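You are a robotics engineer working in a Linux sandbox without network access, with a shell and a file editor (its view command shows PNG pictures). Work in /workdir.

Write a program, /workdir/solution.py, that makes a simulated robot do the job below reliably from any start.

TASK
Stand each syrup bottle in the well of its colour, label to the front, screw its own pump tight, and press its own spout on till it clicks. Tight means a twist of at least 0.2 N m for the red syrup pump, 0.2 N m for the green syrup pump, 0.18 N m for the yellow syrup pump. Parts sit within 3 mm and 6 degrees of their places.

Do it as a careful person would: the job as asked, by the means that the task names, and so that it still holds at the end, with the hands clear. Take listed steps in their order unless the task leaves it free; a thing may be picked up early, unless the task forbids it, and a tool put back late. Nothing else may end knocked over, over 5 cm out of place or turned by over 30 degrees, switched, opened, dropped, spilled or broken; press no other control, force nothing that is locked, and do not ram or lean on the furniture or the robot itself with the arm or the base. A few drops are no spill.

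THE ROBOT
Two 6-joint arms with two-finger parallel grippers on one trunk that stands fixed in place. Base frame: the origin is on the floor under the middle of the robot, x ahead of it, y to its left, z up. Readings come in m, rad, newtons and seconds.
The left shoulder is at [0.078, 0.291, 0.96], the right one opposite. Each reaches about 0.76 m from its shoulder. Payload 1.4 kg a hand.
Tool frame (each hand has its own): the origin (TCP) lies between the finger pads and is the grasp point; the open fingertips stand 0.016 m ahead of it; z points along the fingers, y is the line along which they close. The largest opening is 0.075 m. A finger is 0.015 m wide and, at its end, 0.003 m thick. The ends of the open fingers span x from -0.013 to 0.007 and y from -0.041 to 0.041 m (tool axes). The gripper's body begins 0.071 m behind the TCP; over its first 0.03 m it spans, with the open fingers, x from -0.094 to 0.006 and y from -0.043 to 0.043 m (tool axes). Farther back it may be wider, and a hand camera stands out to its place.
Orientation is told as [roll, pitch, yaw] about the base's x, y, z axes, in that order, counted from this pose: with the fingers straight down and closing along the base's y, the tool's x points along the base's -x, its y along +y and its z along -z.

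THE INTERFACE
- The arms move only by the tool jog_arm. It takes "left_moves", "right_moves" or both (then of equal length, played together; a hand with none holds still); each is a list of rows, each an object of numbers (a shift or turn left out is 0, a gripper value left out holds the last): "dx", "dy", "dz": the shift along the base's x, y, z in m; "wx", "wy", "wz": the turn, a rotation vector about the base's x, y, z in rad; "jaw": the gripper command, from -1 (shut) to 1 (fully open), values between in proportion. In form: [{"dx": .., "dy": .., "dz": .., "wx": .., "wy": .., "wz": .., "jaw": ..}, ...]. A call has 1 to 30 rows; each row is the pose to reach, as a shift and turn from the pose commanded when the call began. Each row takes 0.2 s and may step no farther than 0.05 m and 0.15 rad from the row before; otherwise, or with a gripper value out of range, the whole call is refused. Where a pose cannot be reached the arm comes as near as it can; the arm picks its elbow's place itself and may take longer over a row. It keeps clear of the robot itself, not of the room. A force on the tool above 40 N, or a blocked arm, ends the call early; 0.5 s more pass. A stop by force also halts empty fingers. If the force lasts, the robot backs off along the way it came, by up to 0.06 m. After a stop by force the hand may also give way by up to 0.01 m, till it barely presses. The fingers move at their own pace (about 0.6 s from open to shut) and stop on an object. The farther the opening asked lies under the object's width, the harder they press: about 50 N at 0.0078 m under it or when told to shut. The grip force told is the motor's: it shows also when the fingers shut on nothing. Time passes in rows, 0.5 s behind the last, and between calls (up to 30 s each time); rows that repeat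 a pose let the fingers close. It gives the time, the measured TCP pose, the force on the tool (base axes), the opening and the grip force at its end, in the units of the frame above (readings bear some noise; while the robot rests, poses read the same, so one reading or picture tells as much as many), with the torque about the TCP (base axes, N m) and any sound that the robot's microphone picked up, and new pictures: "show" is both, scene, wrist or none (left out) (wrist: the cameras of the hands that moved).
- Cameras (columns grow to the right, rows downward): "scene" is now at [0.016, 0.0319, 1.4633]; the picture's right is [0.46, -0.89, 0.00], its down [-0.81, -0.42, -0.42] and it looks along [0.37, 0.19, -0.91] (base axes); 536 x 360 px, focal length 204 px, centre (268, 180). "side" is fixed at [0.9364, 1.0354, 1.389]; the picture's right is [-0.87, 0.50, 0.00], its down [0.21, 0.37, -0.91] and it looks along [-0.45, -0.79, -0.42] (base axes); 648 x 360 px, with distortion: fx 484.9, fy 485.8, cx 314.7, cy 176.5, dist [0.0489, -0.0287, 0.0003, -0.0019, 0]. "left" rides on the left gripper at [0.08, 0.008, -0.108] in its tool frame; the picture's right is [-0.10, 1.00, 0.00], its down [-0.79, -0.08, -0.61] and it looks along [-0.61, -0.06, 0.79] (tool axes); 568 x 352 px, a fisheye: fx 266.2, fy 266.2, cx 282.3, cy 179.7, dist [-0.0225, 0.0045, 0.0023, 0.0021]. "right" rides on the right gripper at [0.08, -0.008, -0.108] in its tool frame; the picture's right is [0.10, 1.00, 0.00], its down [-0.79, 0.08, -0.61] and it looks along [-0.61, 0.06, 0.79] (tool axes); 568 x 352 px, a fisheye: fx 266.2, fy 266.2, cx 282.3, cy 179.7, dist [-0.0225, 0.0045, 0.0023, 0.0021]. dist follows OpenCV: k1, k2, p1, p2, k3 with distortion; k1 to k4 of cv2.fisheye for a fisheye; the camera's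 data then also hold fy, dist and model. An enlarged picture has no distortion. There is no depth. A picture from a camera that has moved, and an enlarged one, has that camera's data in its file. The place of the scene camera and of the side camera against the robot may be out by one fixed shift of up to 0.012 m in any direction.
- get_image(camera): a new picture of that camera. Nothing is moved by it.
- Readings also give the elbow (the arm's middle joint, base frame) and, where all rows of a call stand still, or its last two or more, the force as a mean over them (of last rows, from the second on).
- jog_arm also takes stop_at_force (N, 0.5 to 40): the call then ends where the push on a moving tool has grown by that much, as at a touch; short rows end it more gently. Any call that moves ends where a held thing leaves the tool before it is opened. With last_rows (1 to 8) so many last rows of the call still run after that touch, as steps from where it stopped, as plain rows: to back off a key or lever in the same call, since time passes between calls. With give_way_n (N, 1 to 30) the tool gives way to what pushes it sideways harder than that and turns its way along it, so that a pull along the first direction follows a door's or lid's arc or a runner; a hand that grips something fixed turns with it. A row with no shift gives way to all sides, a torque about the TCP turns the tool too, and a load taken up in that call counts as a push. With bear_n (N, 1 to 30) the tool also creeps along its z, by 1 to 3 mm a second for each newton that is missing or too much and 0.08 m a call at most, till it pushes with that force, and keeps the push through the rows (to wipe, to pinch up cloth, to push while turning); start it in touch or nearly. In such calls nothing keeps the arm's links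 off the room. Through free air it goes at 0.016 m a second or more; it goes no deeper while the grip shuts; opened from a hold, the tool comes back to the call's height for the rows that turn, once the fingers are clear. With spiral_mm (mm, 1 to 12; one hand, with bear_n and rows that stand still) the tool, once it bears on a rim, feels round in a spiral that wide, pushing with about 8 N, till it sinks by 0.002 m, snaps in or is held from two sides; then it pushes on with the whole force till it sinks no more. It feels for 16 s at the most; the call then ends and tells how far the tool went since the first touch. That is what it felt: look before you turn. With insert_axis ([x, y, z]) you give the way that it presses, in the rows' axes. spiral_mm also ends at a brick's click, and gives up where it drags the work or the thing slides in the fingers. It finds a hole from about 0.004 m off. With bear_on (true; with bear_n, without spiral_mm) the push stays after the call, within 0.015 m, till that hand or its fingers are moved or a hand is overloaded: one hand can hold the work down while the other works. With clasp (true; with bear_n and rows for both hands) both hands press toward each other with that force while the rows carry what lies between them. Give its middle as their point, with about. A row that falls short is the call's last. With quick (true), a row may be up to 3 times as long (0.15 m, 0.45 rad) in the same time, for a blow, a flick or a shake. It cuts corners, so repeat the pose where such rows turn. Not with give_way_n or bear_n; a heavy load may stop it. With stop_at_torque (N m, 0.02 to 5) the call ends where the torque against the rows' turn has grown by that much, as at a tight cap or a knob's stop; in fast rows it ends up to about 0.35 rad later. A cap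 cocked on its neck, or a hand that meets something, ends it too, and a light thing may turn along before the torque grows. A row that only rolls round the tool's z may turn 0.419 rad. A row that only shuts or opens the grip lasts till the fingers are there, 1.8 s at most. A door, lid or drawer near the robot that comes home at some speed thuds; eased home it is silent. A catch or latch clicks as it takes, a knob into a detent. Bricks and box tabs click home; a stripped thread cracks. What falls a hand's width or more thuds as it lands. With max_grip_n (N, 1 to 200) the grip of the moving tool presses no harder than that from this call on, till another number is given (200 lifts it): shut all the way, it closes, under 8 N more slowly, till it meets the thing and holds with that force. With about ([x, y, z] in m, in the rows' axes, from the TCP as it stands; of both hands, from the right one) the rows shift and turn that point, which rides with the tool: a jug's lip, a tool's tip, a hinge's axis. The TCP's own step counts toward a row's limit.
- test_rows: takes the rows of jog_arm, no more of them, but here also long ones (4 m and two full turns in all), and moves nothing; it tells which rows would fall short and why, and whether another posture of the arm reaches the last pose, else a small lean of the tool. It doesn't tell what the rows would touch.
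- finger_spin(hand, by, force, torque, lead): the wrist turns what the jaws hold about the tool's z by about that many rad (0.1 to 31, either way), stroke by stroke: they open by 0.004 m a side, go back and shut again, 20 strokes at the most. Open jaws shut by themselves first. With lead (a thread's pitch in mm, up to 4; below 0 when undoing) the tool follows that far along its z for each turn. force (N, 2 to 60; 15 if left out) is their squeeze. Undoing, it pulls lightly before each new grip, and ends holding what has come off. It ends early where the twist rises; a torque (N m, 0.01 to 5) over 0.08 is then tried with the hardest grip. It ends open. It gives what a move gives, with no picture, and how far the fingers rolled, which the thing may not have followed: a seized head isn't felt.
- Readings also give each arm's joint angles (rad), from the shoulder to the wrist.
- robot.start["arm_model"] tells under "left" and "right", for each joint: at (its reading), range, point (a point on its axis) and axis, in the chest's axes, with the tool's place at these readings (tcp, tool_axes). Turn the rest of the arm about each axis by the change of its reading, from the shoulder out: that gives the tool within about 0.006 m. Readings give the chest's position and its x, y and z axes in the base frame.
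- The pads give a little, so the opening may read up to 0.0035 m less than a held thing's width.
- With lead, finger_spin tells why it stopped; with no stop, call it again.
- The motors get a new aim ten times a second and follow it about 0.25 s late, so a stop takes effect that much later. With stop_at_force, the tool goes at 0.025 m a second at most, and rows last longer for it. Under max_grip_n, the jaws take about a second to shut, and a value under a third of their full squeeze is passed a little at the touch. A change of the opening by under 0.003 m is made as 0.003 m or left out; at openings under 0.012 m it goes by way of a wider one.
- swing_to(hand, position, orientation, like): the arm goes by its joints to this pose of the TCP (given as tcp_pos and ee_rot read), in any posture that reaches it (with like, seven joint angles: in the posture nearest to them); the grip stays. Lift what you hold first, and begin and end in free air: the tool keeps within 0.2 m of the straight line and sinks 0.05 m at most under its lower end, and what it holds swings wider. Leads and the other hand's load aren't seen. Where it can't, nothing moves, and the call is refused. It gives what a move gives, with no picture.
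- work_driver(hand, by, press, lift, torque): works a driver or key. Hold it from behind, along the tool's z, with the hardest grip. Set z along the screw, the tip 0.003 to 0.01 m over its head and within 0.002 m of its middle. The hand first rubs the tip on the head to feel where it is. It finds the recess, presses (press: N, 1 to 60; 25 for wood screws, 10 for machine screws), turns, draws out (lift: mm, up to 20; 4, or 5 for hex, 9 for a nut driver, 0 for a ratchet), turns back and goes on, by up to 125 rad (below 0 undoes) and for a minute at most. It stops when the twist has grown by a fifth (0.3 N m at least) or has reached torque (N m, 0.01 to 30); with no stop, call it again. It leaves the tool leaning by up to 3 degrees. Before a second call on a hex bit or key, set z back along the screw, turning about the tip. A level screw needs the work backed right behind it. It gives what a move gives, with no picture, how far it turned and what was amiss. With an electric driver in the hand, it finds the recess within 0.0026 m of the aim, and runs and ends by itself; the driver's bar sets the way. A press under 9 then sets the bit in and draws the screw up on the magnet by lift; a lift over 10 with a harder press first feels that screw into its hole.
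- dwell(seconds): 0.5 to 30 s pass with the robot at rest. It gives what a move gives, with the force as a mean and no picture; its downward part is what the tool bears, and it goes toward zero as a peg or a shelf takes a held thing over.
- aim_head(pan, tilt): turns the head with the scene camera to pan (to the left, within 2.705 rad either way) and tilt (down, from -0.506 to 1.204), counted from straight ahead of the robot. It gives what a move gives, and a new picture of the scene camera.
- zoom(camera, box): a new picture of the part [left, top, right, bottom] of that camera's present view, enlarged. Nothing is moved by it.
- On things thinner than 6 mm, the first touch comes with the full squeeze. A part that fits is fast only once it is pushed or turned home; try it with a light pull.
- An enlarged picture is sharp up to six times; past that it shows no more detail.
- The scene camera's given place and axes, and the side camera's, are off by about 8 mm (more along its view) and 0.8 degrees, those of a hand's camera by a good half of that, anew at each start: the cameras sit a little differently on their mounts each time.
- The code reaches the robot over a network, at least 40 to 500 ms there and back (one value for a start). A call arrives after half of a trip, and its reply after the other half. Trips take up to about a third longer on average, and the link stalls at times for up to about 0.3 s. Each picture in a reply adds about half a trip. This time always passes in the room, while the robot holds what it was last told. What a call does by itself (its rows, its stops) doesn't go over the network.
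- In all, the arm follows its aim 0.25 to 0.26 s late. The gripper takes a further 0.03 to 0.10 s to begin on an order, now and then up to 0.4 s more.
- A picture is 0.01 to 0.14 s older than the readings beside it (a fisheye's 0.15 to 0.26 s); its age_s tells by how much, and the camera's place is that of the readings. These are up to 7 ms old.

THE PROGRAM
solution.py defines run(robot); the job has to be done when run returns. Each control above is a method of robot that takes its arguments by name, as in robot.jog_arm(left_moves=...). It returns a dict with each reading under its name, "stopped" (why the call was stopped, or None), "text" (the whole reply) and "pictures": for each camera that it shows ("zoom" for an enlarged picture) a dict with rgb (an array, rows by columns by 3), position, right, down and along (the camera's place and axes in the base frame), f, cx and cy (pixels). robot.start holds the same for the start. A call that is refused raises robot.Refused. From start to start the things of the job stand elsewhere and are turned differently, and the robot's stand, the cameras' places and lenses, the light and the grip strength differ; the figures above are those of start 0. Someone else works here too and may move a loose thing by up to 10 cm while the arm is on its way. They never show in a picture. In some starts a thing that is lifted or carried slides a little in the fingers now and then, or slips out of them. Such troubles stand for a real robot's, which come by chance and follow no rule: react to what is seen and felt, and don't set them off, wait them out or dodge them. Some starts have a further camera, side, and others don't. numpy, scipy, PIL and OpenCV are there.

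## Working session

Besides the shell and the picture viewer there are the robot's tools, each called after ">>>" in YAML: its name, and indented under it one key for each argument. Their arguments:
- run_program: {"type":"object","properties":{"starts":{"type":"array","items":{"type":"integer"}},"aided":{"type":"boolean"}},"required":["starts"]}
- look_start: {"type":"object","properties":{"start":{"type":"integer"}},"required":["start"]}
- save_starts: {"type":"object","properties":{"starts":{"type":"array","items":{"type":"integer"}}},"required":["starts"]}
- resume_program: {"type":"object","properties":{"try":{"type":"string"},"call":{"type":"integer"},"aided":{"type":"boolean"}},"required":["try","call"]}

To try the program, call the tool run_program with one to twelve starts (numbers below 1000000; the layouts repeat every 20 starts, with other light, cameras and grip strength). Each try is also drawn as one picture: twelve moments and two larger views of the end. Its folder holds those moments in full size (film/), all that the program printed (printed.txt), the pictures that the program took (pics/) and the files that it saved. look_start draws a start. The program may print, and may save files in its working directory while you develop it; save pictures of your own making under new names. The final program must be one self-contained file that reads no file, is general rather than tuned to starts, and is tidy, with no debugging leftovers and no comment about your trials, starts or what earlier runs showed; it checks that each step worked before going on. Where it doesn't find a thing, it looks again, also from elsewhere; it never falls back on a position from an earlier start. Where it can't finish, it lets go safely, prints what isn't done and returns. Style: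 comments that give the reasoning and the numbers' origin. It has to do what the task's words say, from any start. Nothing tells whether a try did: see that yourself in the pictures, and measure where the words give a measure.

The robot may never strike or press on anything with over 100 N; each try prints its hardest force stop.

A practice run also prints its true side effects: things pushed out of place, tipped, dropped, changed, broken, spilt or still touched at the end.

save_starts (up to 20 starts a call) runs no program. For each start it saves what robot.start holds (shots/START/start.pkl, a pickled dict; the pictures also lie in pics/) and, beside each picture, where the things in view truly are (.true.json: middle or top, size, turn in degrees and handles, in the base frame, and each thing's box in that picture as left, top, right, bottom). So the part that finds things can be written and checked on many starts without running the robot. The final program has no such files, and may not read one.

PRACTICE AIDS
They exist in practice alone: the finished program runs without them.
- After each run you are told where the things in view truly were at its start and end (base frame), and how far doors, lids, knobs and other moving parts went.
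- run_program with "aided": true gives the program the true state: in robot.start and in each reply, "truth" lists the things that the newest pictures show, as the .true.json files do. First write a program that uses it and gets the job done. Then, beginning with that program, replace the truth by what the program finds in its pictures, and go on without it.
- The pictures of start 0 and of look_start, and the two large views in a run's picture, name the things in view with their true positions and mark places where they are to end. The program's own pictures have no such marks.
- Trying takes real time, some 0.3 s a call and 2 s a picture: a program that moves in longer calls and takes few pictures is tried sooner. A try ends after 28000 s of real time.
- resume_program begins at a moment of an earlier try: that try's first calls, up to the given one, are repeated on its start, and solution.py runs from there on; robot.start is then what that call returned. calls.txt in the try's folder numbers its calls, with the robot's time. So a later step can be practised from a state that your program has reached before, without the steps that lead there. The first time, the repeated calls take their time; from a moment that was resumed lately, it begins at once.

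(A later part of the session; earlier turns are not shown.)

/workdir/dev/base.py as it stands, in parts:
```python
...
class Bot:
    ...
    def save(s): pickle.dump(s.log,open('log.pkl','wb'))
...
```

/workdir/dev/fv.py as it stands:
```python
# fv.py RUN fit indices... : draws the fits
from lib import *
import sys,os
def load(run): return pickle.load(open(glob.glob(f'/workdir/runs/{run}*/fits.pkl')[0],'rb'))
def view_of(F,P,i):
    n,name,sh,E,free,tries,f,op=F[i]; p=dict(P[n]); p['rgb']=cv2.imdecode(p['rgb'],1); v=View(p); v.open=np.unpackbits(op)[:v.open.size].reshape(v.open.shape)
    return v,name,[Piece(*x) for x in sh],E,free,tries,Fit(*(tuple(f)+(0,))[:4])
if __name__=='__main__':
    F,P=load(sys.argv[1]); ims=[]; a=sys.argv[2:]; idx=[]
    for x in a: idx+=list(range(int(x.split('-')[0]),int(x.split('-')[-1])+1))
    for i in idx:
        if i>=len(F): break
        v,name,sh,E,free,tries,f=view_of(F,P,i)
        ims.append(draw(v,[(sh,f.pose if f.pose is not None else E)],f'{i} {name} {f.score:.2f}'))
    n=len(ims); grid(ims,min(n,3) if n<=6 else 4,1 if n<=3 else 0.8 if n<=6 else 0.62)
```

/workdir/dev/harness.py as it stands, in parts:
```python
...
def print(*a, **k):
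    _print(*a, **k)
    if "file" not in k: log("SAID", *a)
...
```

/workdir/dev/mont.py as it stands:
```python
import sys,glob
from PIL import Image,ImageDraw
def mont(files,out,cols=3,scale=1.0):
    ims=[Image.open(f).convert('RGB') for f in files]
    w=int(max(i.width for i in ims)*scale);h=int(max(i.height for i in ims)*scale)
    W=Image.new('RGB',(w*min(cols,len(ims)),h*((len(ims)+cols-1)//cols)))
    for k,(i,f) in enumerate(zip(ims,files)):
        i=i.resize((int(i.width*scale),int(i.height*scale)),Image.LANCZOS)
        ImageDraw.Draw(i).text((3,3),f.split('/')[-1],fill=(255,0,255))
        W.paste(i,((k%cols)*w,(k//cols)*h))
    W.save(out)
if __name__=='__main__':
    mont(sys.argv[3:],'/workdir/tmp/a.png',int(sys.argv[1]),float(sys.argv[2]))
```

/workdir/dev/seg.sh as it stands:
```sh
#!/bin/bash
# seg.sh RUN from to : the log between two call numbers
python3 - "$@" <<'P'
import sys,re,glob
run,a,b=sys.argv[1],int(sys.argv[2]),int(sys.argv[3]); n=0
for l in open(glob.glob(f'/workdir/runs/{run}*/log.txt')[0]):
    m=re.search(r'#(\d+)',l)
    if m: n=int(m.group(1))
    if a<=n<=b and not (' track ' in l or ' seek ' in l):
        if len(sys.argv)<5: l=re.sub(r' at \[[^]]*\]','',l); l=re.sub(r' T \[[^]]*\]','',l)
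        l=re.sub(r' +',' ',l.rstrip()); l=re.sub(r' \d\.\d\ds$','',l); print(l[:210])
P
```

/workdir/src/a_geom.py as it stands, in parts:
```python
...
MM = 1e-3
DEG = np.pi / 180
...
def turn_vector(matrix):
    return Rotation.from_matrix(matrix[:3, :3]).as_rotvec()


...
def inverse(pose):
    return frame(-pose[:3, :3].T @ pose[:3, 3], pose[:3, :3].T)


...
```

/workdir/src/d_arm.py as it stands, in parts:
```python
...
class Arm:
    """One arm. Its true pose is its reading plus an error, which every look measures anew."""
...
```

```bash
cd /workdir; dev/seg.sh 035_start78 343 372 x | grep -v "fit" | cut -c1-190
```

```text
 #344 t744 l n5 to [-1.05 -0.11 -0.27] [0. 0. 0.] at [551.4 10.7 875.5] w48.5 F [0.5, -0.2, -0.1] T [-0.03, 0.0, 0.02]
 #345 t745 l n3 to [0. 0. 0.] [0. 0. 0.] {'max_grip_n': 45} at [550.6 10.5 873.3] w32.6 F [1.7, -2.3, 1.0] T [0.04, 0.09, 0.05]
MOVED #346 red syrup bottle [ 1. -2. 10.] {'centre': [0.558, 0.013, 0.809], 'size': [0.048, 0.048, 0.12], 'yaw': 147.0, 'tilt': 4, 'foot_top_z': [0.747, 0.871]}
 #346 t752 l n28 to [ 3.52 6.99 -2.36] [ 0.6 7.12 -79.81] {'stop_at_torque': 0.25} at [562.7 12.4 878.3] w32.6 F [-1.0, -0.1, -0.5] T [-0.14, -0.15, 0.07]
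MOVED #347 red syrup bottle [ -2. 2. -10.] {'centre': [0.556, 0.015, 0.799], 'size': [0.048, 0.048, 0.12], 'yaw': 148.0, 'tilt': 0, 'foot_top_z': [0.739, 0.859]}
 #347 t753 l n3 to [0. 0. 0.] [0. 0. 0.] at [557.4 14.3 875.9] w48.5 F [-2.5, 1.1, -0.8] T [0.02, -0.03, 0.02]
 #348 t757 l n15 to [-3.75 -7.27 1.5 ] [-0.75 -7.33 79.66] at [553. 7.7 876.7] w48.5 F [-2.7, 3.5, 0.2] T [-0.02, 0.01, 0.02]
SEEN the red pump [ -0.87 0.51 112.48] yaw 120.0
 #351 t760 l n7 to [-3.02 0.75 -0.49] [0. 0. 0.] at [550.6 7.3 875. ] w48.5 F [0.8, -0.6, 0.6] T [0.0, 0.0, -0.06]
 #352 t761 l n5 to [-1.21 0.89 0.16] [0. 0. 0.] at [548. 9. 871.6] w48.5 F [2.1, -2.4, -0.6] T [0.02, -0.01, -0.03]
 #353 t763 l n6 to [ 0.61 -0.3 2.54] [0. 0. 0.] at [548.1 9.1 872.4] w48.5 F [0.5, -0.6, -1.1] T [-0.02, -0.01, -0.03]
 #354 t765 l n6 to [ 0.54 -0.37 1.98] [0. 0. 0.] at [548.9 8.2 875.6] w48.5 F [0.6, -0.7, -1.0] T [-0.02, 0.02, -0.04]
 #355 t767 l n3 to [0. 0. 0.] [0. 0. 0.] {'max_grip_n': 45} at [548.3 8.7 876.2] w32.9 F [1.7, 0.0, 0.1] T [0.0, 0.01, -0.03]
MOVED #356 red syrup bottle [ 1. -2. 6.] {'centre': [0.557, 0.013, 0.805], 'size': [0.048, 0.048, 0.12], 'yaw': 147.0, 'tilt': 3, 'foot_top_z': [0.744, 0.867]}
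 #356 t773 l n28 to [ 3.17 6.36 -7.03] [ 0.97 6.98 -79.26] {'stop_at_torque': 0.25} at [560.2 13.4 877.6] w32.9 F [-1.2, 0.1, -0.9] T [-0.13, -0.15, 0.04]
MOVED #357 red syrup bottle [-1. 1. -6.] {'centre': [0.556, 0.014, 0.799], 'size': [0.048, 0.048, 0.12], 'yaw': 147.0, 'tilt': 0, 'foot_top_z': [0.739, 0.859]}
 #357 t774 l n3 to [0. 0. 0.] [0. 0. 0.] at [555.2 15.3 875.2] w48.8 F [0.2, 0.0, 0.4] T [-0.01, -0.01, -0.01]
 #358 t778 l n16 to [-3.75 -7.27 1.5 ] [-1.24 -7.29 79.66] at [549.2 7.6 875.5] w48.8 F [-2.4, 2.4, 0.4] T [0.01, 0.02, -0.03]
SEEN the red pump [ -0.66 0.41 112.63] yaw 120.0
 #361 t781 l n3 to [0. 0. 0.] [0. 0. 0.] {'max_grip_n': 45} at [550.1 8.7 876. ] w32.6 F [-1.1, 2.3, -0.2] T [0.0, -0.02, -0.01]
MOVED #362 red syrup bottle [ 1. -1. 6.] {'centre': [0.557, 0.013, 0.805], 'size': [0.048, 0.048, 0.12], 'yaw': 148.0, 'tilt': 3, 'foot_top_z': [0.744, 0.866]}
 #362 t787 l n29 to [ 3.47 8.27 -2.22] [ 1.09 7.37 -79.47] {'stop_at_torque': 0.25} at [559.4 11.7 878.1] w32.6 F [1.2, -1.4, -0.2] T [-0.15, -0.13, 0.07]
MOVED #363 red syrup bottle [-1. 2. -6.] {'centre': [0.556, 0.015, 0.799], 'size': [0.048, 0.048, 0.12], 'yaw': 148.0, 'tilt': 0, 'foot_top_z': [0.739, 0.859]}
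 #363 t789 l n3 to [0. 0. 0.] [0. 0. 0.] at [553.1 15.1 874.7] w48.5 F [-2.6, 1.2, -0.2] T [-0.02, 0.0, 0.0]
 #364 t793 l n16 to [-3.75 -7.27 1.5 ] [-1.02 -7.22 79.67] at [549.2 7.7 875.7] w48.5 F [-1.4, 0.8, -0.7] T [0.0, -0.02, 0.01]
SEEN the red pump [ -0.31 1.13 113.1 ] yaw 120.0
 #367 t795 l n5 to [-0.23 0.91 -0.56] [0. 0. 0.] at [549.4 9.3 875.2] w48.5 F [-2.0, 1.8, -0.6] T [-0.01, -0.03, -0.02]
 #368 t797 l n3 to [0. 0. 0.] [0. 0. 0.] {'max_grip_n': 45} at [549.6 10. 875.5] w32.6 F [-0.4, 1.0, 0.1] T [-0.01, -0.03, 0.0]
MOVED #369 red syrup bottle [ 1. -1. 5.] {'centre': [0.557, 0.013, 0.804], 'size': [0.048, 0.048, 0.12], 'yaw': 147.0, 'tilt': 3, 'foot_top_z': [0.742, 0.865]}
 #369 t804 l n29 to [ 3.55 7.28 -2.32] [ 0.93 6.93 -80.12] {'stop_at_torque': 0.25} at [559.7 12.4 876.3] w32.6 F [-1.7, -0.2, -1.6] T [-0.18, -0.16, 0.03]
MOVED #370 red syrup bottle [-1. 2. -5.] {'centre': [0.556, 0.015, 0.799], 'size': [0.048, 0.048, 0.12], 'yaw': 148.0, 'tilt': 0, 'foot_top_z': [0.739, 0.859]}
 #370 t805 l n3 to [0. 0. 0.] [0. 0. 0.] at [551.6 17. 870.6] w48.5 F [-0.7, 0.4, 0.0] T [0.02, 0.02, -0.01]
 #371 t809 l n16 to [-3.75 -7.27 1.5 ] [-1.27 -6.85 79.7 ] at [548.6 9.1 873.8] w48.5 F [-0.8, 1.5, -0.3] T [-0.02, 0.01, 0.01]
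```

```bash
cd /workdir/dev; cat > t38.py <<'P'
from fv import *
np.set_printoptions(precision=1)
R=[]
r=pickle.load(open('../shots/0/start.pkl','rb'))
class Rb: start=r
cam=Arm(Rb,'left').camera
for f in sorted(glob.glob('/workdir/runs/03[345]*/fits.pkl')):
    F,P=pickle.load(open(f,'rb'))
    for x in F:
        if x[1].startswith('first_look') and x[6][1]>0.6:
            E,G=x[3],x[6][0]; d=cam@E@inverse(G)@inverse(cam)   # true tool in the believed tool's frame
            R.append(np.r_[d[:3,3]/MM,turn_vector(d)/DEG, np.linalg.norm((E@inverse(G)@np.r_[G[:3,3],1])[:3]-G[:3,3])/MM])
R=np.array(R); print(len(R)); print('rms',np.sqrt((R**2).mean(0))); print('max',abs(R).max(0)); print(np.percentile(np.linalg.norm(R[:,:3],axis=1),[50,90,99,100]),np.percentile(np.linalg.norm(R[:,3:6],axis=1),[50,90,99,100]))
np.set_printoptions(precision=2);print(np.corrcoef(R[:,:6].T))
P
python3 t38.py; python3 fv.py 035_start65 458 463; python3 - <<'P'
from PIL import Image
Image.open('/workdir/tmp/a.png').save('/workdir/tmp/b.png')
P
python3 fv.py 035_start68 98 311; python3 mont.py 1 0.9 ../tmp/b.png ../tmp/a.png
```

```text
396
rms [ 4.4  6.6  3.3  1.4  1.5  1.3 12.2]
max [21.9 32.6 17.7 10.5 13.2  7.5 49.6]
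[ 5.3 13.1 27.2 39.9] [ 1.3  3.4  7.6 14.6]
[[ 1.   -0.09 -0.31  0.16  0.36 -0.1 ]
 [-0.09  1.   -0.02 -0.43 -0.04  0.54]
 [-0.31 -0.02  1.    0.04  0.02 -0.07]
 [ 0.16 -0.43  0.04  1.    0.08 -0.59]
 [ 0.36 -0.04  0.02  0.08  1.   -0.13]
 [-0.1   0.54 -0.07 -0.59 -0.13  1.  ]]
```

View /workdir/tmp/a.png

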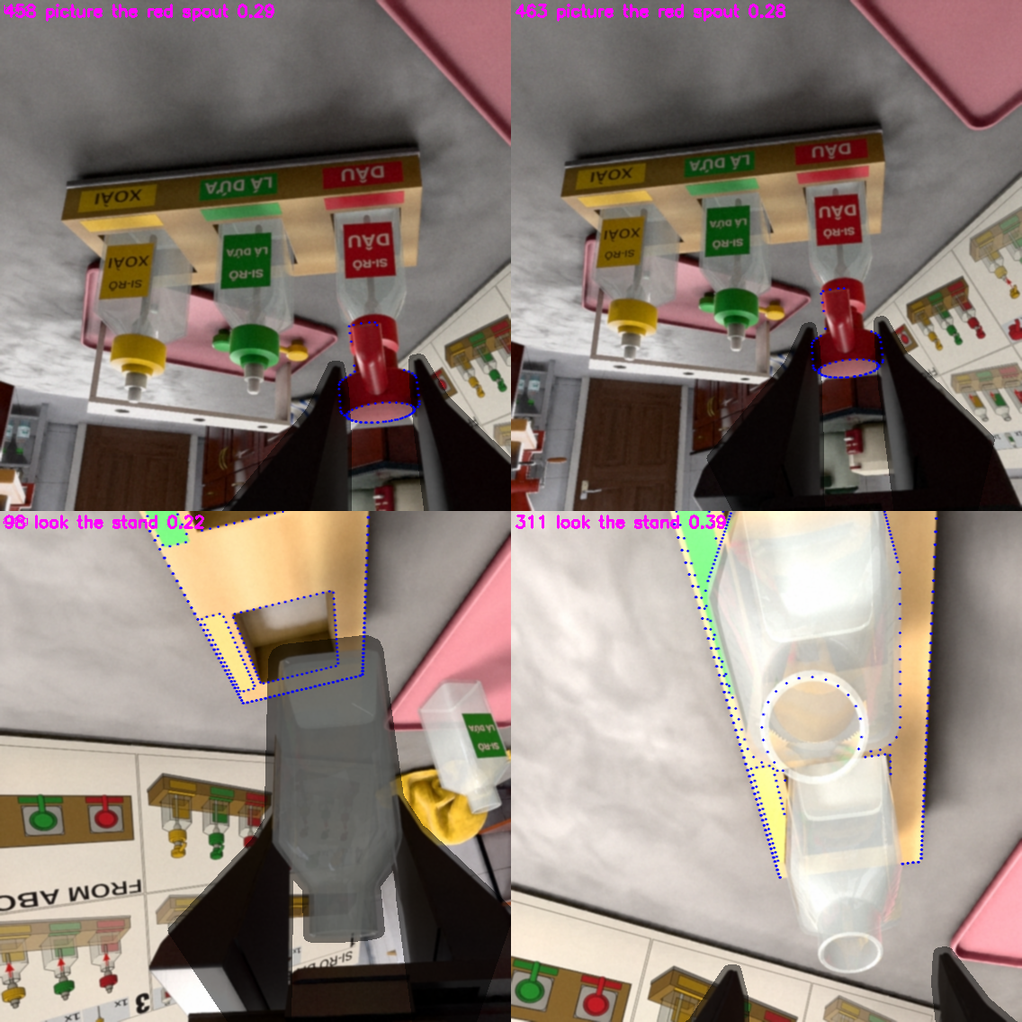

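```bash
cd /workdir; ls; wc -l src/*; ls dev | head -80
```

```text
dev
pics
runs
shots
solution.py
src
start0
tmp
  114 src/a_geom.py
  173 src/b_shapes.py
  258 src/c_vision.py
  220 src/d_arm.py
  123 src/e_things.py
  200 src/f_plan.py
  159 src/g_bench.py
  221 src/h_hands.py
  212 src/i_skills.py
  215 src/j_job.py
 1895 total
ba.py
base.py
build.sh
d1.py
d2.py
d3.py
d4.py
d5.py
d6.py
dims.py
e1.py
e2.py
e3.py
e4.py
e5.py
ed.py
fd.py
fv.py
gb1.py
gb2.py
gb3.py
gba.py
harness.py
kin.py
lib.py
look.py
mont.py
rb.py
reach.py
rect.py
seg.sh
slides.py
summ.py
summ2.py
t1.py
t10.py
t11.py
t12.py
t13.py
t14.py
t15.py
t16.py
t2.py
t20.py
t21.py
t22.py
t23.py
t24.py
t3.py
t30.py
t31.py
t32.py
t33.py
t34.py
t35.py
t36.py
t37.py
t38.py
t4.py
t5.py
t6.py
t7.py
t8.py
t9.py
v0.py
wl.py
x1.py
x10.py
x11.py
x12.py
x13.py
x2.py
x20.py
x3.py
x4.py
x5.py
x6.py
x7.py
x8.py
x9.py
```

```bash
cd /workdir; cat src/a_geom.py src/b_shapes.py
```

```text
import contextlib
import itertools
from collections import namedtuple

import cv2
import numpy as np
from scipy.spatial.transform import Rotation

MM = 1e-3
DEG = np.pi / 180
COLOURS = ("red", "green", "yellow")
UP = np.array([0.0, 0.0, 1.0])


class Setback(Exception):
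    """A step has not worked."""


# ---------------------------------------------------------------- poses (4 x 4 matrices)

def turn(vector):
    return Rotation.from_rotvec(vector).as_matrix()


def turn_vector(matrix):
    return Rotation.from_matrix(matrix[:3, :3]).as_rotvec()


def squared(axes):
    """The rotation that is nearest to these rounded axes."""
    left, _, right = np.linalg.svd(axes)
    return left @ right


def frame(place=(0, 0, 0), axes=np.eye(3)):
    pose = np.eye(4)
    pose[:3, :3], pose[:3, 3] = axes, place
    return pose


def upright(place, yaw=0.0):
    return frame(place, turn(yaw * UP))


def inverse(pose):
    return frame(-pose[:3, :3].T @ pose[:3, 3], pose[:3, :3].T)


def carry(pose, points):
    return np.asarray(points) @ pose[:3, :3].T + pose[:3, 3]


def each(matrices, vectors):
    return (matrices @ vectors[..., None])[..., 0]


def raised(pose, height):
    return frame(height * UP) @ pose


def offset(start, end):
    """The shift and the turn (about the pose's own origin, in base axes) between two poses."""
    return np.r_[end[:3, 3] - start[:3, 3], turn_vector(end[:3, :3] @ start[:3, :3].T)]


def nudged(poses, by):
    poses = poses.copy()
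    poses[..., :3, 3] += by[:3]
    poses[..., :3, :3] = turn(by[3:]) @ poses[..., :3, :3]
    return poses


def between(path, shift, angle):
    """Poses along a path, without its first, no farther apart than this shift and angle."""
    poses = []
    for start, end in zip(path, path[1:]):
        steps = max(1, int(np.ceil(max(np.divide(apart(start, end), (shift, angle))))))
        poses += [nudged(start, offset(start, end) * (k + 1) / steps) for k in range(steps)]
    return poses


def unit(vector):
    return vector / np.linalg.norm(vector, axis=-1, keepdims=True)


def wrap(angle):
    return (angle + np.pi) % (2 * np.pi) - np.pi


def heading(angle):
    return np.array([np.cos(angle), np.sin(angle), 0.0])


def yaw_of(pose):
    """The turn about the vertical of a pose that is nearly upright."""
    return np.arctan2(pose[1, 0] - pose[0, 1], pose[0, 0] + pose[1, 1])


def level(pose):
    return upright(pose[:3, 3], yaw_of(pose))


def swing(start, end):
    """The smallest rotation that takes one direction to another."""
    axis = np.cross(unit(start), unit(end))
    size = np.linalg.norm(axis)
    return turn(axis * np.arctan2(size, unit(start) @ unit(end)) / max(size, 1e-12))


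def apart(a, b):
    """The distance and the angle between two poses."""
    return np.linalg.norm(a[:3, 3] - b[:3, 3]), np.linalg.norm(turn_vector(inverse(a) @ b))


# ---------------------------------------------------------------- the things' shapes
#
# A shape is a list of convex pieces, each a cloud of points with a paint. All sizes are in mm,
# measured in enlarged pictures. A thing's z is up and its x points from its front to its back.
# A piece hides the outline of the pieces of its own and of lower layers. One with a `facing`
# is flat and shows from that side only. A "cover" only hides. Two paints are mere lines, which
# hide nothing: "edge" stands for any contrast at all, and "rim" for a thin bright line.

Piece = namedtuple("Piece", "points paint layer facing")
LINES = ("edge", "rim")

TABLE = 0.730
TRAY = TABLE + 4 * MM           # a tray's floor
STAND_TOP = TABLE + 37 * MM
RACK_TOP = TABLE + 103 * MM
PITCH = 85 * MM                 # of the wells, and of the rack's holes
WELL_DEPTH = 28 * MM
BOTTLE_WIDTH = 48 * MM
BOTTLE_HEIGHT = 120 * MM
COLLAR_WIDTH = 33 * MM
TUBE_LENGTH = 95 * MM           # below the collar's lower edge, the pump's origin
PUMP_LOOSE = 114 * MM           # the pump's origin over the bottle's foot, on the thread's start
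PUMP_TIGHT = 105 * MM           # and three turns later
STEM_TIP = 43.7 * MM            # over the pump's origin
SPOUT_HOME = 34 * MM
HEAD_WIDTH = 28 * MM


def piece(points, paint, layer=0, facing=None):
    return Piece(np.array(points, float) * MM, paint, layer, facing)


def ring(radius, z, square=0.0):
    """A circle, or with `square` a square of that half-width whose corners have that radius."""
    angles = (np.arange(48) + 0.5) * np.pi / 24
    around = np.c_[np.cos(angles), np.sin(angles)]
    return np.c_[around * radius + np.sign(around) * max(square - radius, 0), np.full(48, z)]


def drum(radius, low, high):
    return np.vstack([ring(radius, low), ring(radius, high)])


def rod(start, end, radius):
    circle = ring(radius, 0) @ swing(UP, np.subtract(end, start)).T
    return np.vstack([circle + start, circle + end])


def box(xs, ys, zs):
    return np.array(list(itertools.product(xs, ys, zs)), float)


def placed(shape, pose, paint=None, rise=0):
    """A shape as a part of a larger one."""
    return [Piece(carry(pose, p.points), paint or p.paint, p.layer + rise,
                  None if p.facing is None else pose[:3, :3] @ p.facing) for p in shape]


def well(colour):
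    """Where a bottle's foot belongs, seen from the middle of the stand's top."""
    return frame([0, (1 - COLOURS.index(colour)) * PITCH, -WELL_DEPTH])


def holes():
    """Where pumps hang, seen from the middle of the rack's top."""
    return [frame([k * PITCH, 0, 0]) for k in (-1, 0, 1)]


def stand_shape():
    shape = [piece(box((-40.9, 40.9), (-123.9, 123.9), (-27.5, 0)), "wood"),
             piece(box((-40.9, 40.9), (-123.9, 123.9), (0,)), "edge", 1)]
    for colour in COLOURS:
        y = well(colour)[1, 3] / MM
        shape += [piece(box((-24.85, 24.85), (y - 24.85, y + 24.85), (0,)), "edge", 2),
                  piece(box((-39, -29), (y - 27, y + 27), (0.4,)), colour, 2),
                  piece(box((-41.4,), (y - 26.8, y + 26.8), (-22.6, -5)), colour, 2, (-1, 0, 0))]
    return shape


def bottle_shape(colour, whole=True):
    """The bottle, or the part that shows above a well."""
    low = 1 if whole else WELL_DEPTH / MM
    shape = [piece(np.vstack([ring(7.3, low, 24.05), ring(7.3, 88, 24.05), ring(13, 103)]), "glass"),
             piece(drum(13, 103, 120), "glass"),
             piece(ring(12, 120), "rim", 1),
             piece(box((-24.2,), (-16.9, 16.9), (38.3, 81.8)), colour, 2, (-1, 0, 0))]
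    if whole:
        shape.append(piece(ring(7.3, -0.3, 22.8), "rim", 1))
    return shape


def pump_shape(colour, whole=True):
    """The pump, or the part that shows above the rack or a bottle."""
    shape = [piece(drum(16.6, 0, 18.05), colour, 1),
             piece(drum(9.1, 18, 24.05), colour, 1),
             piece(ring(16.6, 18.05), "edge", 2),
             piece(drum(6.5, 24, 34.05), "white", 2),
             piece(np.vstack([drum(4, 34, 42), ring(2.8, 43.7)]), "white", 2)]
    if whole:
        shape += [piece(drum(3, -95, -24), "white"),
                  piece(np.vstack([drum(7, -17, 0), ring(3, -24)]), "cover")]
    return shape


def spout_shape(colour):
    return [piece(drum(7.9, 0, 10.8), colour),
            piece(np.vstack([drum(13.95, 10.8, 19.9), ring(12, 21.9)]), colour),
            piece(ring(12, 21.9), "edge", 1),
            piece(rod((-12, 0, 15.95), (-35.3, 0, 15.2), 3.8), colour),
            piece(rod((-35.3, 0, 15.5), (-40.1, 0, 8.9), 3.7), colour)]


def rack_shape():
    shape = [piece(box((-118, 118), (-22, 22), (-6.3, 0)), "white", 1),
             piece(box((-118, 118), (-22, 22), (0,)), "edge", 2)]
    shape += [piece(carry(hole, ring(8.5, 0) * MM) / MM, "edge", 2) for hole in holes()]
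    return shape + [piece(box((118 * end, 112 * end), (-22, 22), (-99, -6.3)), "white")
                    for end in (-1, 1)]


def finger_shape(opening):
    """Both fingers in the tool's frame: the thin end, and the wedge behind it."""
    shape = []
    for side in (-1, 1):
        def cut(z, back, inner, outer):
            return box((back, 5), side * (opening / MM / 2 + np.array([inner, outer])), (z,))
        knee = cut(-11, -31, 1, 7.7)
        shape += [piece(np.vstack([cut(16, -6, 0.1, 2.8), cut(2, -18.5, 0.1, 4), knee]), "black"),
                  piece(np.vstack([knee, cut(-50, -63, 2.9, 23.8)]), "black")]
    return shape


def outline(shape, eye, step):
    """Points on the shape's edges as they show from `eye`, about `step` apart.

    Gives the points, their tangents and their paints. A convex piece's edge is the hull of its
    picture; that is taken through a lens aimed at the shape, so that no point lies behind it.
    """
    lens = swing(UP, unit(np.vstack([p.points for p in shape if p.paint != "cover"]) - eye).mean(0))

    def flat(points):
        rays = (points - eye) @ lens
        return rays[:, :2] / np.maximum(rays[:, 2:], 1e-3)

    loops = []
    for p in shape:
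        ahead = (unit(p.points - eye) @ lens[:, 2]).min() > 0.05
        if ahead and (p.facing is None or unit(eye - p.points.mean(0)) @ p.facing > 0.15):
            hull = cv2.convexHull(np.float32(flat(p.points) * 1e3), returnPoints=False)[:, 0]
            loop = p.points[np.r_[hull, hull[0]]]
            corners = flat(loop)
            outward = unit(np.diff(corners, axis=0) @ [[0, -1], [1, 0]] + 1e-12)
            loops.append((p, loop, outward, (outward * corners[1:]).sum(1)))
    points, tangents, paints = [np.zeros((0, 3))], [np.zeros((0, 3))], []
    for p, loop, _, _ in loops:
        if p.paint == "cover":
            continue
        run = np.r_[0, np.cumsum(np.linalg.norm(np.diff(loop, axis=0), axis=1))]
        stops = np.arange(step / 2, run[-1], step)
        side = np.searchsorted(run, stops) - 1
        along = unit(loop[side + 1] - loop[side])
        spots = loop[side] + along * (stops - run[side])[:, None]
        seen = np.ones(len(spots), bool)
        margin = 0.5 * MM / np.linalg.norm(spots.mean(0) - eye)
        for other, _, outward, reach in loops:
            if other is not p and other.layer >= p.layer and other.paint not in LINES:
                seen &= (flat(spots) @ outward.T - reach).max(1) > margin
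        points.append(spots[seen])
        tangents.append(along[seen])
        paints += [p.paint] * seen.sum()
    return np.vstack(points), np.vstack(tangents), np.array(paints)
```

```bash
cd /workdir; cat src/c_vision.py
```

```text
# ---------------------------------------------------------------- fitting shapes to pictures

Fit = namedtuple("Fit", "pose score shown merit")
PAINTS = COLOURS + ("wood", "glass", "rim", "white", "black")
SEARCHED = 160          # outline points that a coarse search scores
NO_FIT = Fit(None, 0.0, 0.0, -np.inf)


def ramp(values, low, high):
    return np.clip((values - low) / (high - low), 0, 1)


def sample(image, pixels):
    return cv2.remap(image, np.float32(pixels), None, cv2.INTER_LINEAR,
                     borderMode=cv2.BORDER_REPLICATE)


def freedom(lean, yaw, across, height, pivot=(0, 0, 0), azimuth=0.0):
    """How far a pose may be out, as one-sigma twists in the thing's own frame.

    `lean` and `across` may be pairs, for the axis along the azimuth and the one square to it.
    """
    both = np.ones(2)
    twists = np.kron(np.eye(2), turn(azimuth * UP)) * np.r_[lean * both, yaw, across * both, height]
    twists[3:, :3] = np.cross(pivot, twists[:3, :3].T).T
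    return twists


def twisted(pose, twist):
    return pose @ frame(twist[3:], turn(twist[:3]))


def camera_of(picture):
    return frame(picture["position"],
                 squared(np.c_[picture["right"], picture["down"], picture["along"]]))


class View:
    """A picture without distortion, taken from `eye`. Shapes are posed in the camera's frame."""

    def __init__(self, picture):
        self.focal = picture["f"]
        self.centre = np.array([picture["cx"], picture["cy"]]) - 0.5
        self.eye = camera_of(picture)
        self.rgb = cv2.GaussianBlur(np.float32(picture["rgb"]), (0, 0), 0.8)
        self.size = np.array(self.rgb.shape[1::-1])
        self.open = np.ones(self.rgb.shape[:2], np.uint8)
        self.maps = self.paint_maps()

    def paint_maps(self):
        """For each paint, a picture that is higher by about 1 inside it than outside."""
        # The table, the card and the floor are grey, which tells the light's cast.
        pixels = self.rgb[::4, ::4].reshape(-1, 3)
        top, low = pixels.max(1), pixels.min(1)
        grey = pixels[(low > 45) & (top < 240) & (low > 0.8 * top)]
        cast = np.median(grey / grey.mean(1, keepdims=True), 0) if len(grey) > 200 else np.ones(3)
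        r, g, b = cv2.split(self.rgb / np.float32(cast))
        top, low = np.maximum(np.maximum(r, g), b) + 8, np.minimum(np.minimum(r, g), b) + 8
        # Hue is the colour's lead over the other channels as a share of the brightness, so
        # shade leaves it alone. The pink trays reach 0.3 in red. The wood is near 0.27 in yellow,
        # and so is a yellow top that mirrors the lamp, so both count as partly yellow.
        warm = (np.minimum(r, g) - b) / top
        tan = ramp(r - g, -0.04 * top, 0.02 * top)
        return {"red": ramp((r - np.maximum(g, b)) / top, 0.3, 0.5) * ramp(warm, 0.3, 0.2),
                "green": ramp((g - np.maximum(r, b)) / top, 0.1, 0.3),
                "yellow": (0.4 * ramp(warm, 0.1, 0.25) + 0.6 * ramp(warm, 0.3, 0.52)) * tan,
                "pink": ramp((r - g) / top, 0.08, 0.2) * ramp(warm, 0.1, 0.04),
                "grey": ramp(low / top, 0.75, 0.9),
                "wood": ramp(warm, 0.06, 0.18) * tan,
                # Frosted glass adds a white haze, which lifts the darkest channel by a tenth.
                "glass": np.log(low) / 0.12,
                "rim": np.log(low) / 0.1,
                "white": np.log(low) / 0.5,
                "black": -np.log(top) / 0.6}

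    def project(self, points):
        return points[..., :2] / np.maximum(points[..., 2:], 1e-3) * self.focal + self.centre

    def pixels(self, spots):
        return self.project(carry(inverse(self.eye), spots))

    def spot(self, pixel, height):
        """The point of this height in the base frame that a pixel shows."""
        ray = self.eye[:3, :3] @ np.r_[(pixel - self.centre) / self.focal, 1]
        return self.eye[:3, 3] + ray * (height - self.eye[2, 3]) / min(ray[2], -1e-3)

    def without(self, shape, pose, margin):
        """The mask of what can be seen, less this shape and a margin around it."""
        mask = self.open.copy()
        for p in shape:
            points = carry(pose, p.points)
            if points[:, 2].min() > 0.01:
                hull = cv2.convexHull(np.int32(self.project(points)))
                cv2.fillConvexPoly(mask, hull, 0)
                width = 2 * margin * self.focal / points[:, 2].mean()
                cv2.polylines(mask, [hull], True, 0, max(1, int(width)))
        return mask

    def hide(self, shape, pose, margin=1.5 * MM):
        """Leaves what lies behind this shape out of all later fits."""
        self.open = self.without(shape, pose, margin)

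    def blobs(self, paint, mask):
        """The middle pixels of the patches of this paint."""
        _, _, stats, middles = cv2.connectedComponentsWithStats(mask * (self.maps[paint] > 0.5))
        return middles[1:][stats[1:, cv2.CC_STAT_AREA] >= 20]

    def shows(self, pixels):
        spots = np.clip(np.int32(pixels + 0.5), 0, self.size - 1)
        inside = ((pixels > 2) & (pixels < self.size - 3)).all(-1)
        return inside & (self.open[spots[..., 1], spots[..., 0]] > 0)

    def edges(self, shape, pose, step):
        """The outline's points, their pixels, their outward normals there and their paints."""
        points, tangents, paints = outline(shape, inverse(pose)[:3, 3], step)
        ahead = carry(pose, points)[:, 2] > 0.02
        points, tangents, paints = points[ahead], tangents[ahead], paints[ahead]
        pixels = self.project(carry(pose, points))
        along = self.project(carry(pose, points + 0.1 * MM * tangents)) - pixels
        return points, pixels, unit(along @ [[0, -1], [1, 0]] + 1e-12), paints

    def contrast(self, shape, pose, twists, reach):
        """For each twist of the pose, how well the paints end where the outline says.

        The paints are compared `reach` inside and outside of the outline.
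        """
        points, _, normals, paints = self.edges(shape, pose, 2 * MM)
        chosen = np.flatnonzero(np.isin(paints, PAINTS))
        if len(chosen) < 8:
            return np.zeros(len(twists))
        chosen = chosen[::len(chosen) // SEARCHED + 1]
        points, normals, paints = points[chosen], normals[chosen], paints[chosen]
        spread = max(1.0, reach * self.focal / np.median(carry(pose, points)[:, 2]))
        axes = np.float32(pose[:3, :3] @ turn(twists[:, :3]))
        places = np.float32(carry(pose, twists[:, 3:]))
        total, weights = 0.0, 0.0
        for paint in set(paints):
            mine = paints == paint
            pixels = np.float32(self.project(
                np.float32(points[mine]) @ axes.transpose(0, 2, 1) + places[:, None]))
            level = self.blurred(paint, spread / 2)
            inner, outer = (sample(level, pixels + np.float32(s * spread * normals[mine]))
                            for s in (-1, 1))
            if paint == "rim":
                inner, outer = sample(level, pixels), np.maximum(inner, outer)
            # Chance edges match glass far more often than they match a colour.
            weight = 0.5 if paint in ("glass", "wood") else 1.0
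            total += weight * (np.clip(inner - outer, -0.3, 1) * self.shows(pixels)).sum(1)
            weights += weight * mine.sum()
        return total / weights

    def blurred(self, paint, sigma):
        key = (paint, round(2 * np.log2(sigma)))
        if key not in self.maps:
            self.maps[key] = cv2.GaussianBlur(self.maps[paint], (0, 0), 2 ** (key[1] / 2))
        return self.maps[key]

    def search(self, shape, pose, free, tries):
        """The best pose within about 2.5 sigma: random poses, then ever finer ones near the best."""
        chance = np.random.default_rng(0)
        amounts = chance.normal(size=(tries, 6)) * 1.2
        amounts[0] = 0
        arm = np.ptp(np.vstack([p.points for p in shape]), axis=0).max() / 2
        moves = np.linalg.norm(free[3:], axis=0) + arm * np.linalg.norm(free[:3], axis=0)
        for reach in (3 * MM, 2.4 * MM, 1.8 * MM, 1.3 * MM, 1 * MM):
            scores = self.contrast(shape, pose, amounts @ free.T, reach)
            scores -= 0.004 * (amounts ** 2).sum(1)
            best = amounts[np.argsort(-scores)[:16]]
            steps = np.minimum(0.5, 0.8 * reach / np.maximum(moves, 1e-9))
            amounts = np.repeat(best, min(60, tries // 16), 0)
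            amounts = np.vstack([best, amounts + chance.normal(size=amounts.shape) * steps])
        return twisted(pose, free @ best[0]), scores.max()

    def nearest_edges(self, pixels, normals, paints, span, depth):
        """How far along each normal the fitting edge lies, and whether there is one."""
        offsets = np.arange(-span - 2, span + 2.1, 0.5)
        lines = pixels[:, None] + offsets[:, None] * normals[:, None]
        sideways = (normals @ [[0, 1], [-1, 0]])[:, None]

        def profile(image, out=0.0):
            return sum(sample(image, lines + out * normals[:, None] + s * sideways)
                       for s in (-1.5, 0, 1.5)) / 3

        rgb = profile(self.rgb)
        slope = np.linalg.norm(rgb[:, 5:-3] - rgb[:, 3:-5], axis=2)
        merit = ramp(slope, 2, 14)
        for paint in set(paints) & set(PAINTS):
            mine = paints == paint
            level = profile(self.maps[paint])[mine]
            # A white part in shade may also be darker than what lies behind it.
            merit[mine] = np.maximum(ramp(level[:, :-8] - level[:, 8:], 0.1, 0.7),
                                     merit[mine] * 0.6 * (paint == "white"))
            if paint == "glass":
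                slope[mine] = level[:, 3:-5] - level[:, 5:-3]
            if paint == "rim":
                width = max(2.0, 1.5 * MM * self.focal / depth)
                smooth = self.blurred(paint, width / 4)
                inner, middle, outer = (profile(smooth, s * width)[mine, 4:-4] for s in (-1, 0, 1))
                slope[mine] = middle - (inner + outer) / 2
                merit[mine] = ramp(middle - np.maximum(inner, outer), 0.0, 0.7)
        before, here, after = slope[:, :-2], slope[:, 1:-1], slope[:, 2:]
        offsets = offsets[5:-5]
        merit = merit[:, 1:-1] * (here >= before) * (here > after)
        merit *= (0.7 + 0.3 * here / (here.max(1, keepdims=True) + 1e-6))
        merit *= np.exp(-(offsets / span) ** 2)
        at = np.arange(len(pixels)), merit.argmax(1)
        peak = (before - after)[at] / np.minimum((before - 2 * here + after)[at], -1e-6)
        return offsets[at[1]] + np.clip(peak, -1, 1) / 4, merit[at] > 0.08

    def refine(self, shape, pose, expected, free, spans):
        """Draws the outline onto the picture's edges, looking for them within ever fewer pixels."""
        stiffness = np.linalg.inv(free @ free.T + 1e-12 * np.eye(6))
        depth = np.linalg.norm(carry(pose, shape[0].points.mean(0)))
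        step = np.clip(6 * depth / self.focal, 1 * MM, 4 * MM)
        for span in spans:
            points, pixels, normals, paints = self.edges(shape, pose, step)
            shown = self.shows(pixels)
            if shown.sum() < 20:
                return NO_FIT
            points, pixels, normals, paints = (a[shown] for a in (points, pixels, normals, paints))
            offsets, found = self.nearest_edges(pixels, normals, paints, span, depth)
            target = (normals * pixels).sum(1) + offsets
            coloured = np.isin(paints, COLOURS)
            # Neighbouring points err together, so each counts as if good to 1.5 px only, and
            # the faint, doubled edges of glass to 3 px.
            trust = 1 / np.where(paints == "glass", 3.0, 1.5) ** 2
            # Only a colour's edge is sure to be the right one when it is found far off.
            doubt = np.where(coloured, span / 3, min(span / 4, 2))
            for _ in range(4):
                seen = carry(pose, points)
                miss = target - (normals * self.project(seen)).sum(1)
                pull = np.c_[normals, -(normals * seen[:, :2]).sum(1) / seen[:, 2]]
                pull = (pull * self.focal / seen[:, 2:]) @ pose[:3, :3]
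                slopes = np.c_[np.cross(points, pull), pull]
                weights = found * trust / (1 + (miss / doubt) ** 2)
                back = inverse(pose) @ expected
                strayed = np.r_[turn_vector(back), back[:3, 3]]
                pose = twisted(pose, np.linalg.solve(slopes.T * weights @ slopes + stiffness,
                                                     slopes.T * weights @ miss + stiffness @ strayed))
        # From close by, the shapes' own errors of half a millimetre come to more than 1.5 px.
        close = max(1.5, 0.5 * MM * self.focal / depth)
        merit = np.average(found * np.exp(-(miss / close) ** 2), weights=trust)
        # The surest paint that is in view decides whether the thing is there at all.
        judges = coloured if coloured.sum() >= 20 else np.ones(len(paints), bool)
        return Fit(pose, (found & (abs(miss) < close))[judges].mean(), shown.mean(),
                   merit - 0.002 * strayed @ stiffness @ strayed)

    def find(self, shape, expected, free, tries=3000):
        """The best fit of a shape near where it is expected."""
        searched = self.search(shape, expected, free, tries)[0]
        wide, narrow = (20, 14, 10, 7, 5, 3.5, 2.5, 2.5), (7, 5, 3.5, 2.5, 2.5)
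        return max((self.refine(shape, pose, expected, free, spans)
                    for pose, spans in ((searched, wide), (searched, narrow), (expected, narrow))),
                   key=lambda fit: fit.merit)


def enlarged(robot, camera, low, high):
    return View(robot.zoom(camera=camera, box=[int(v) for v in (*low, *high)])["pictures"]["zoom"])
```

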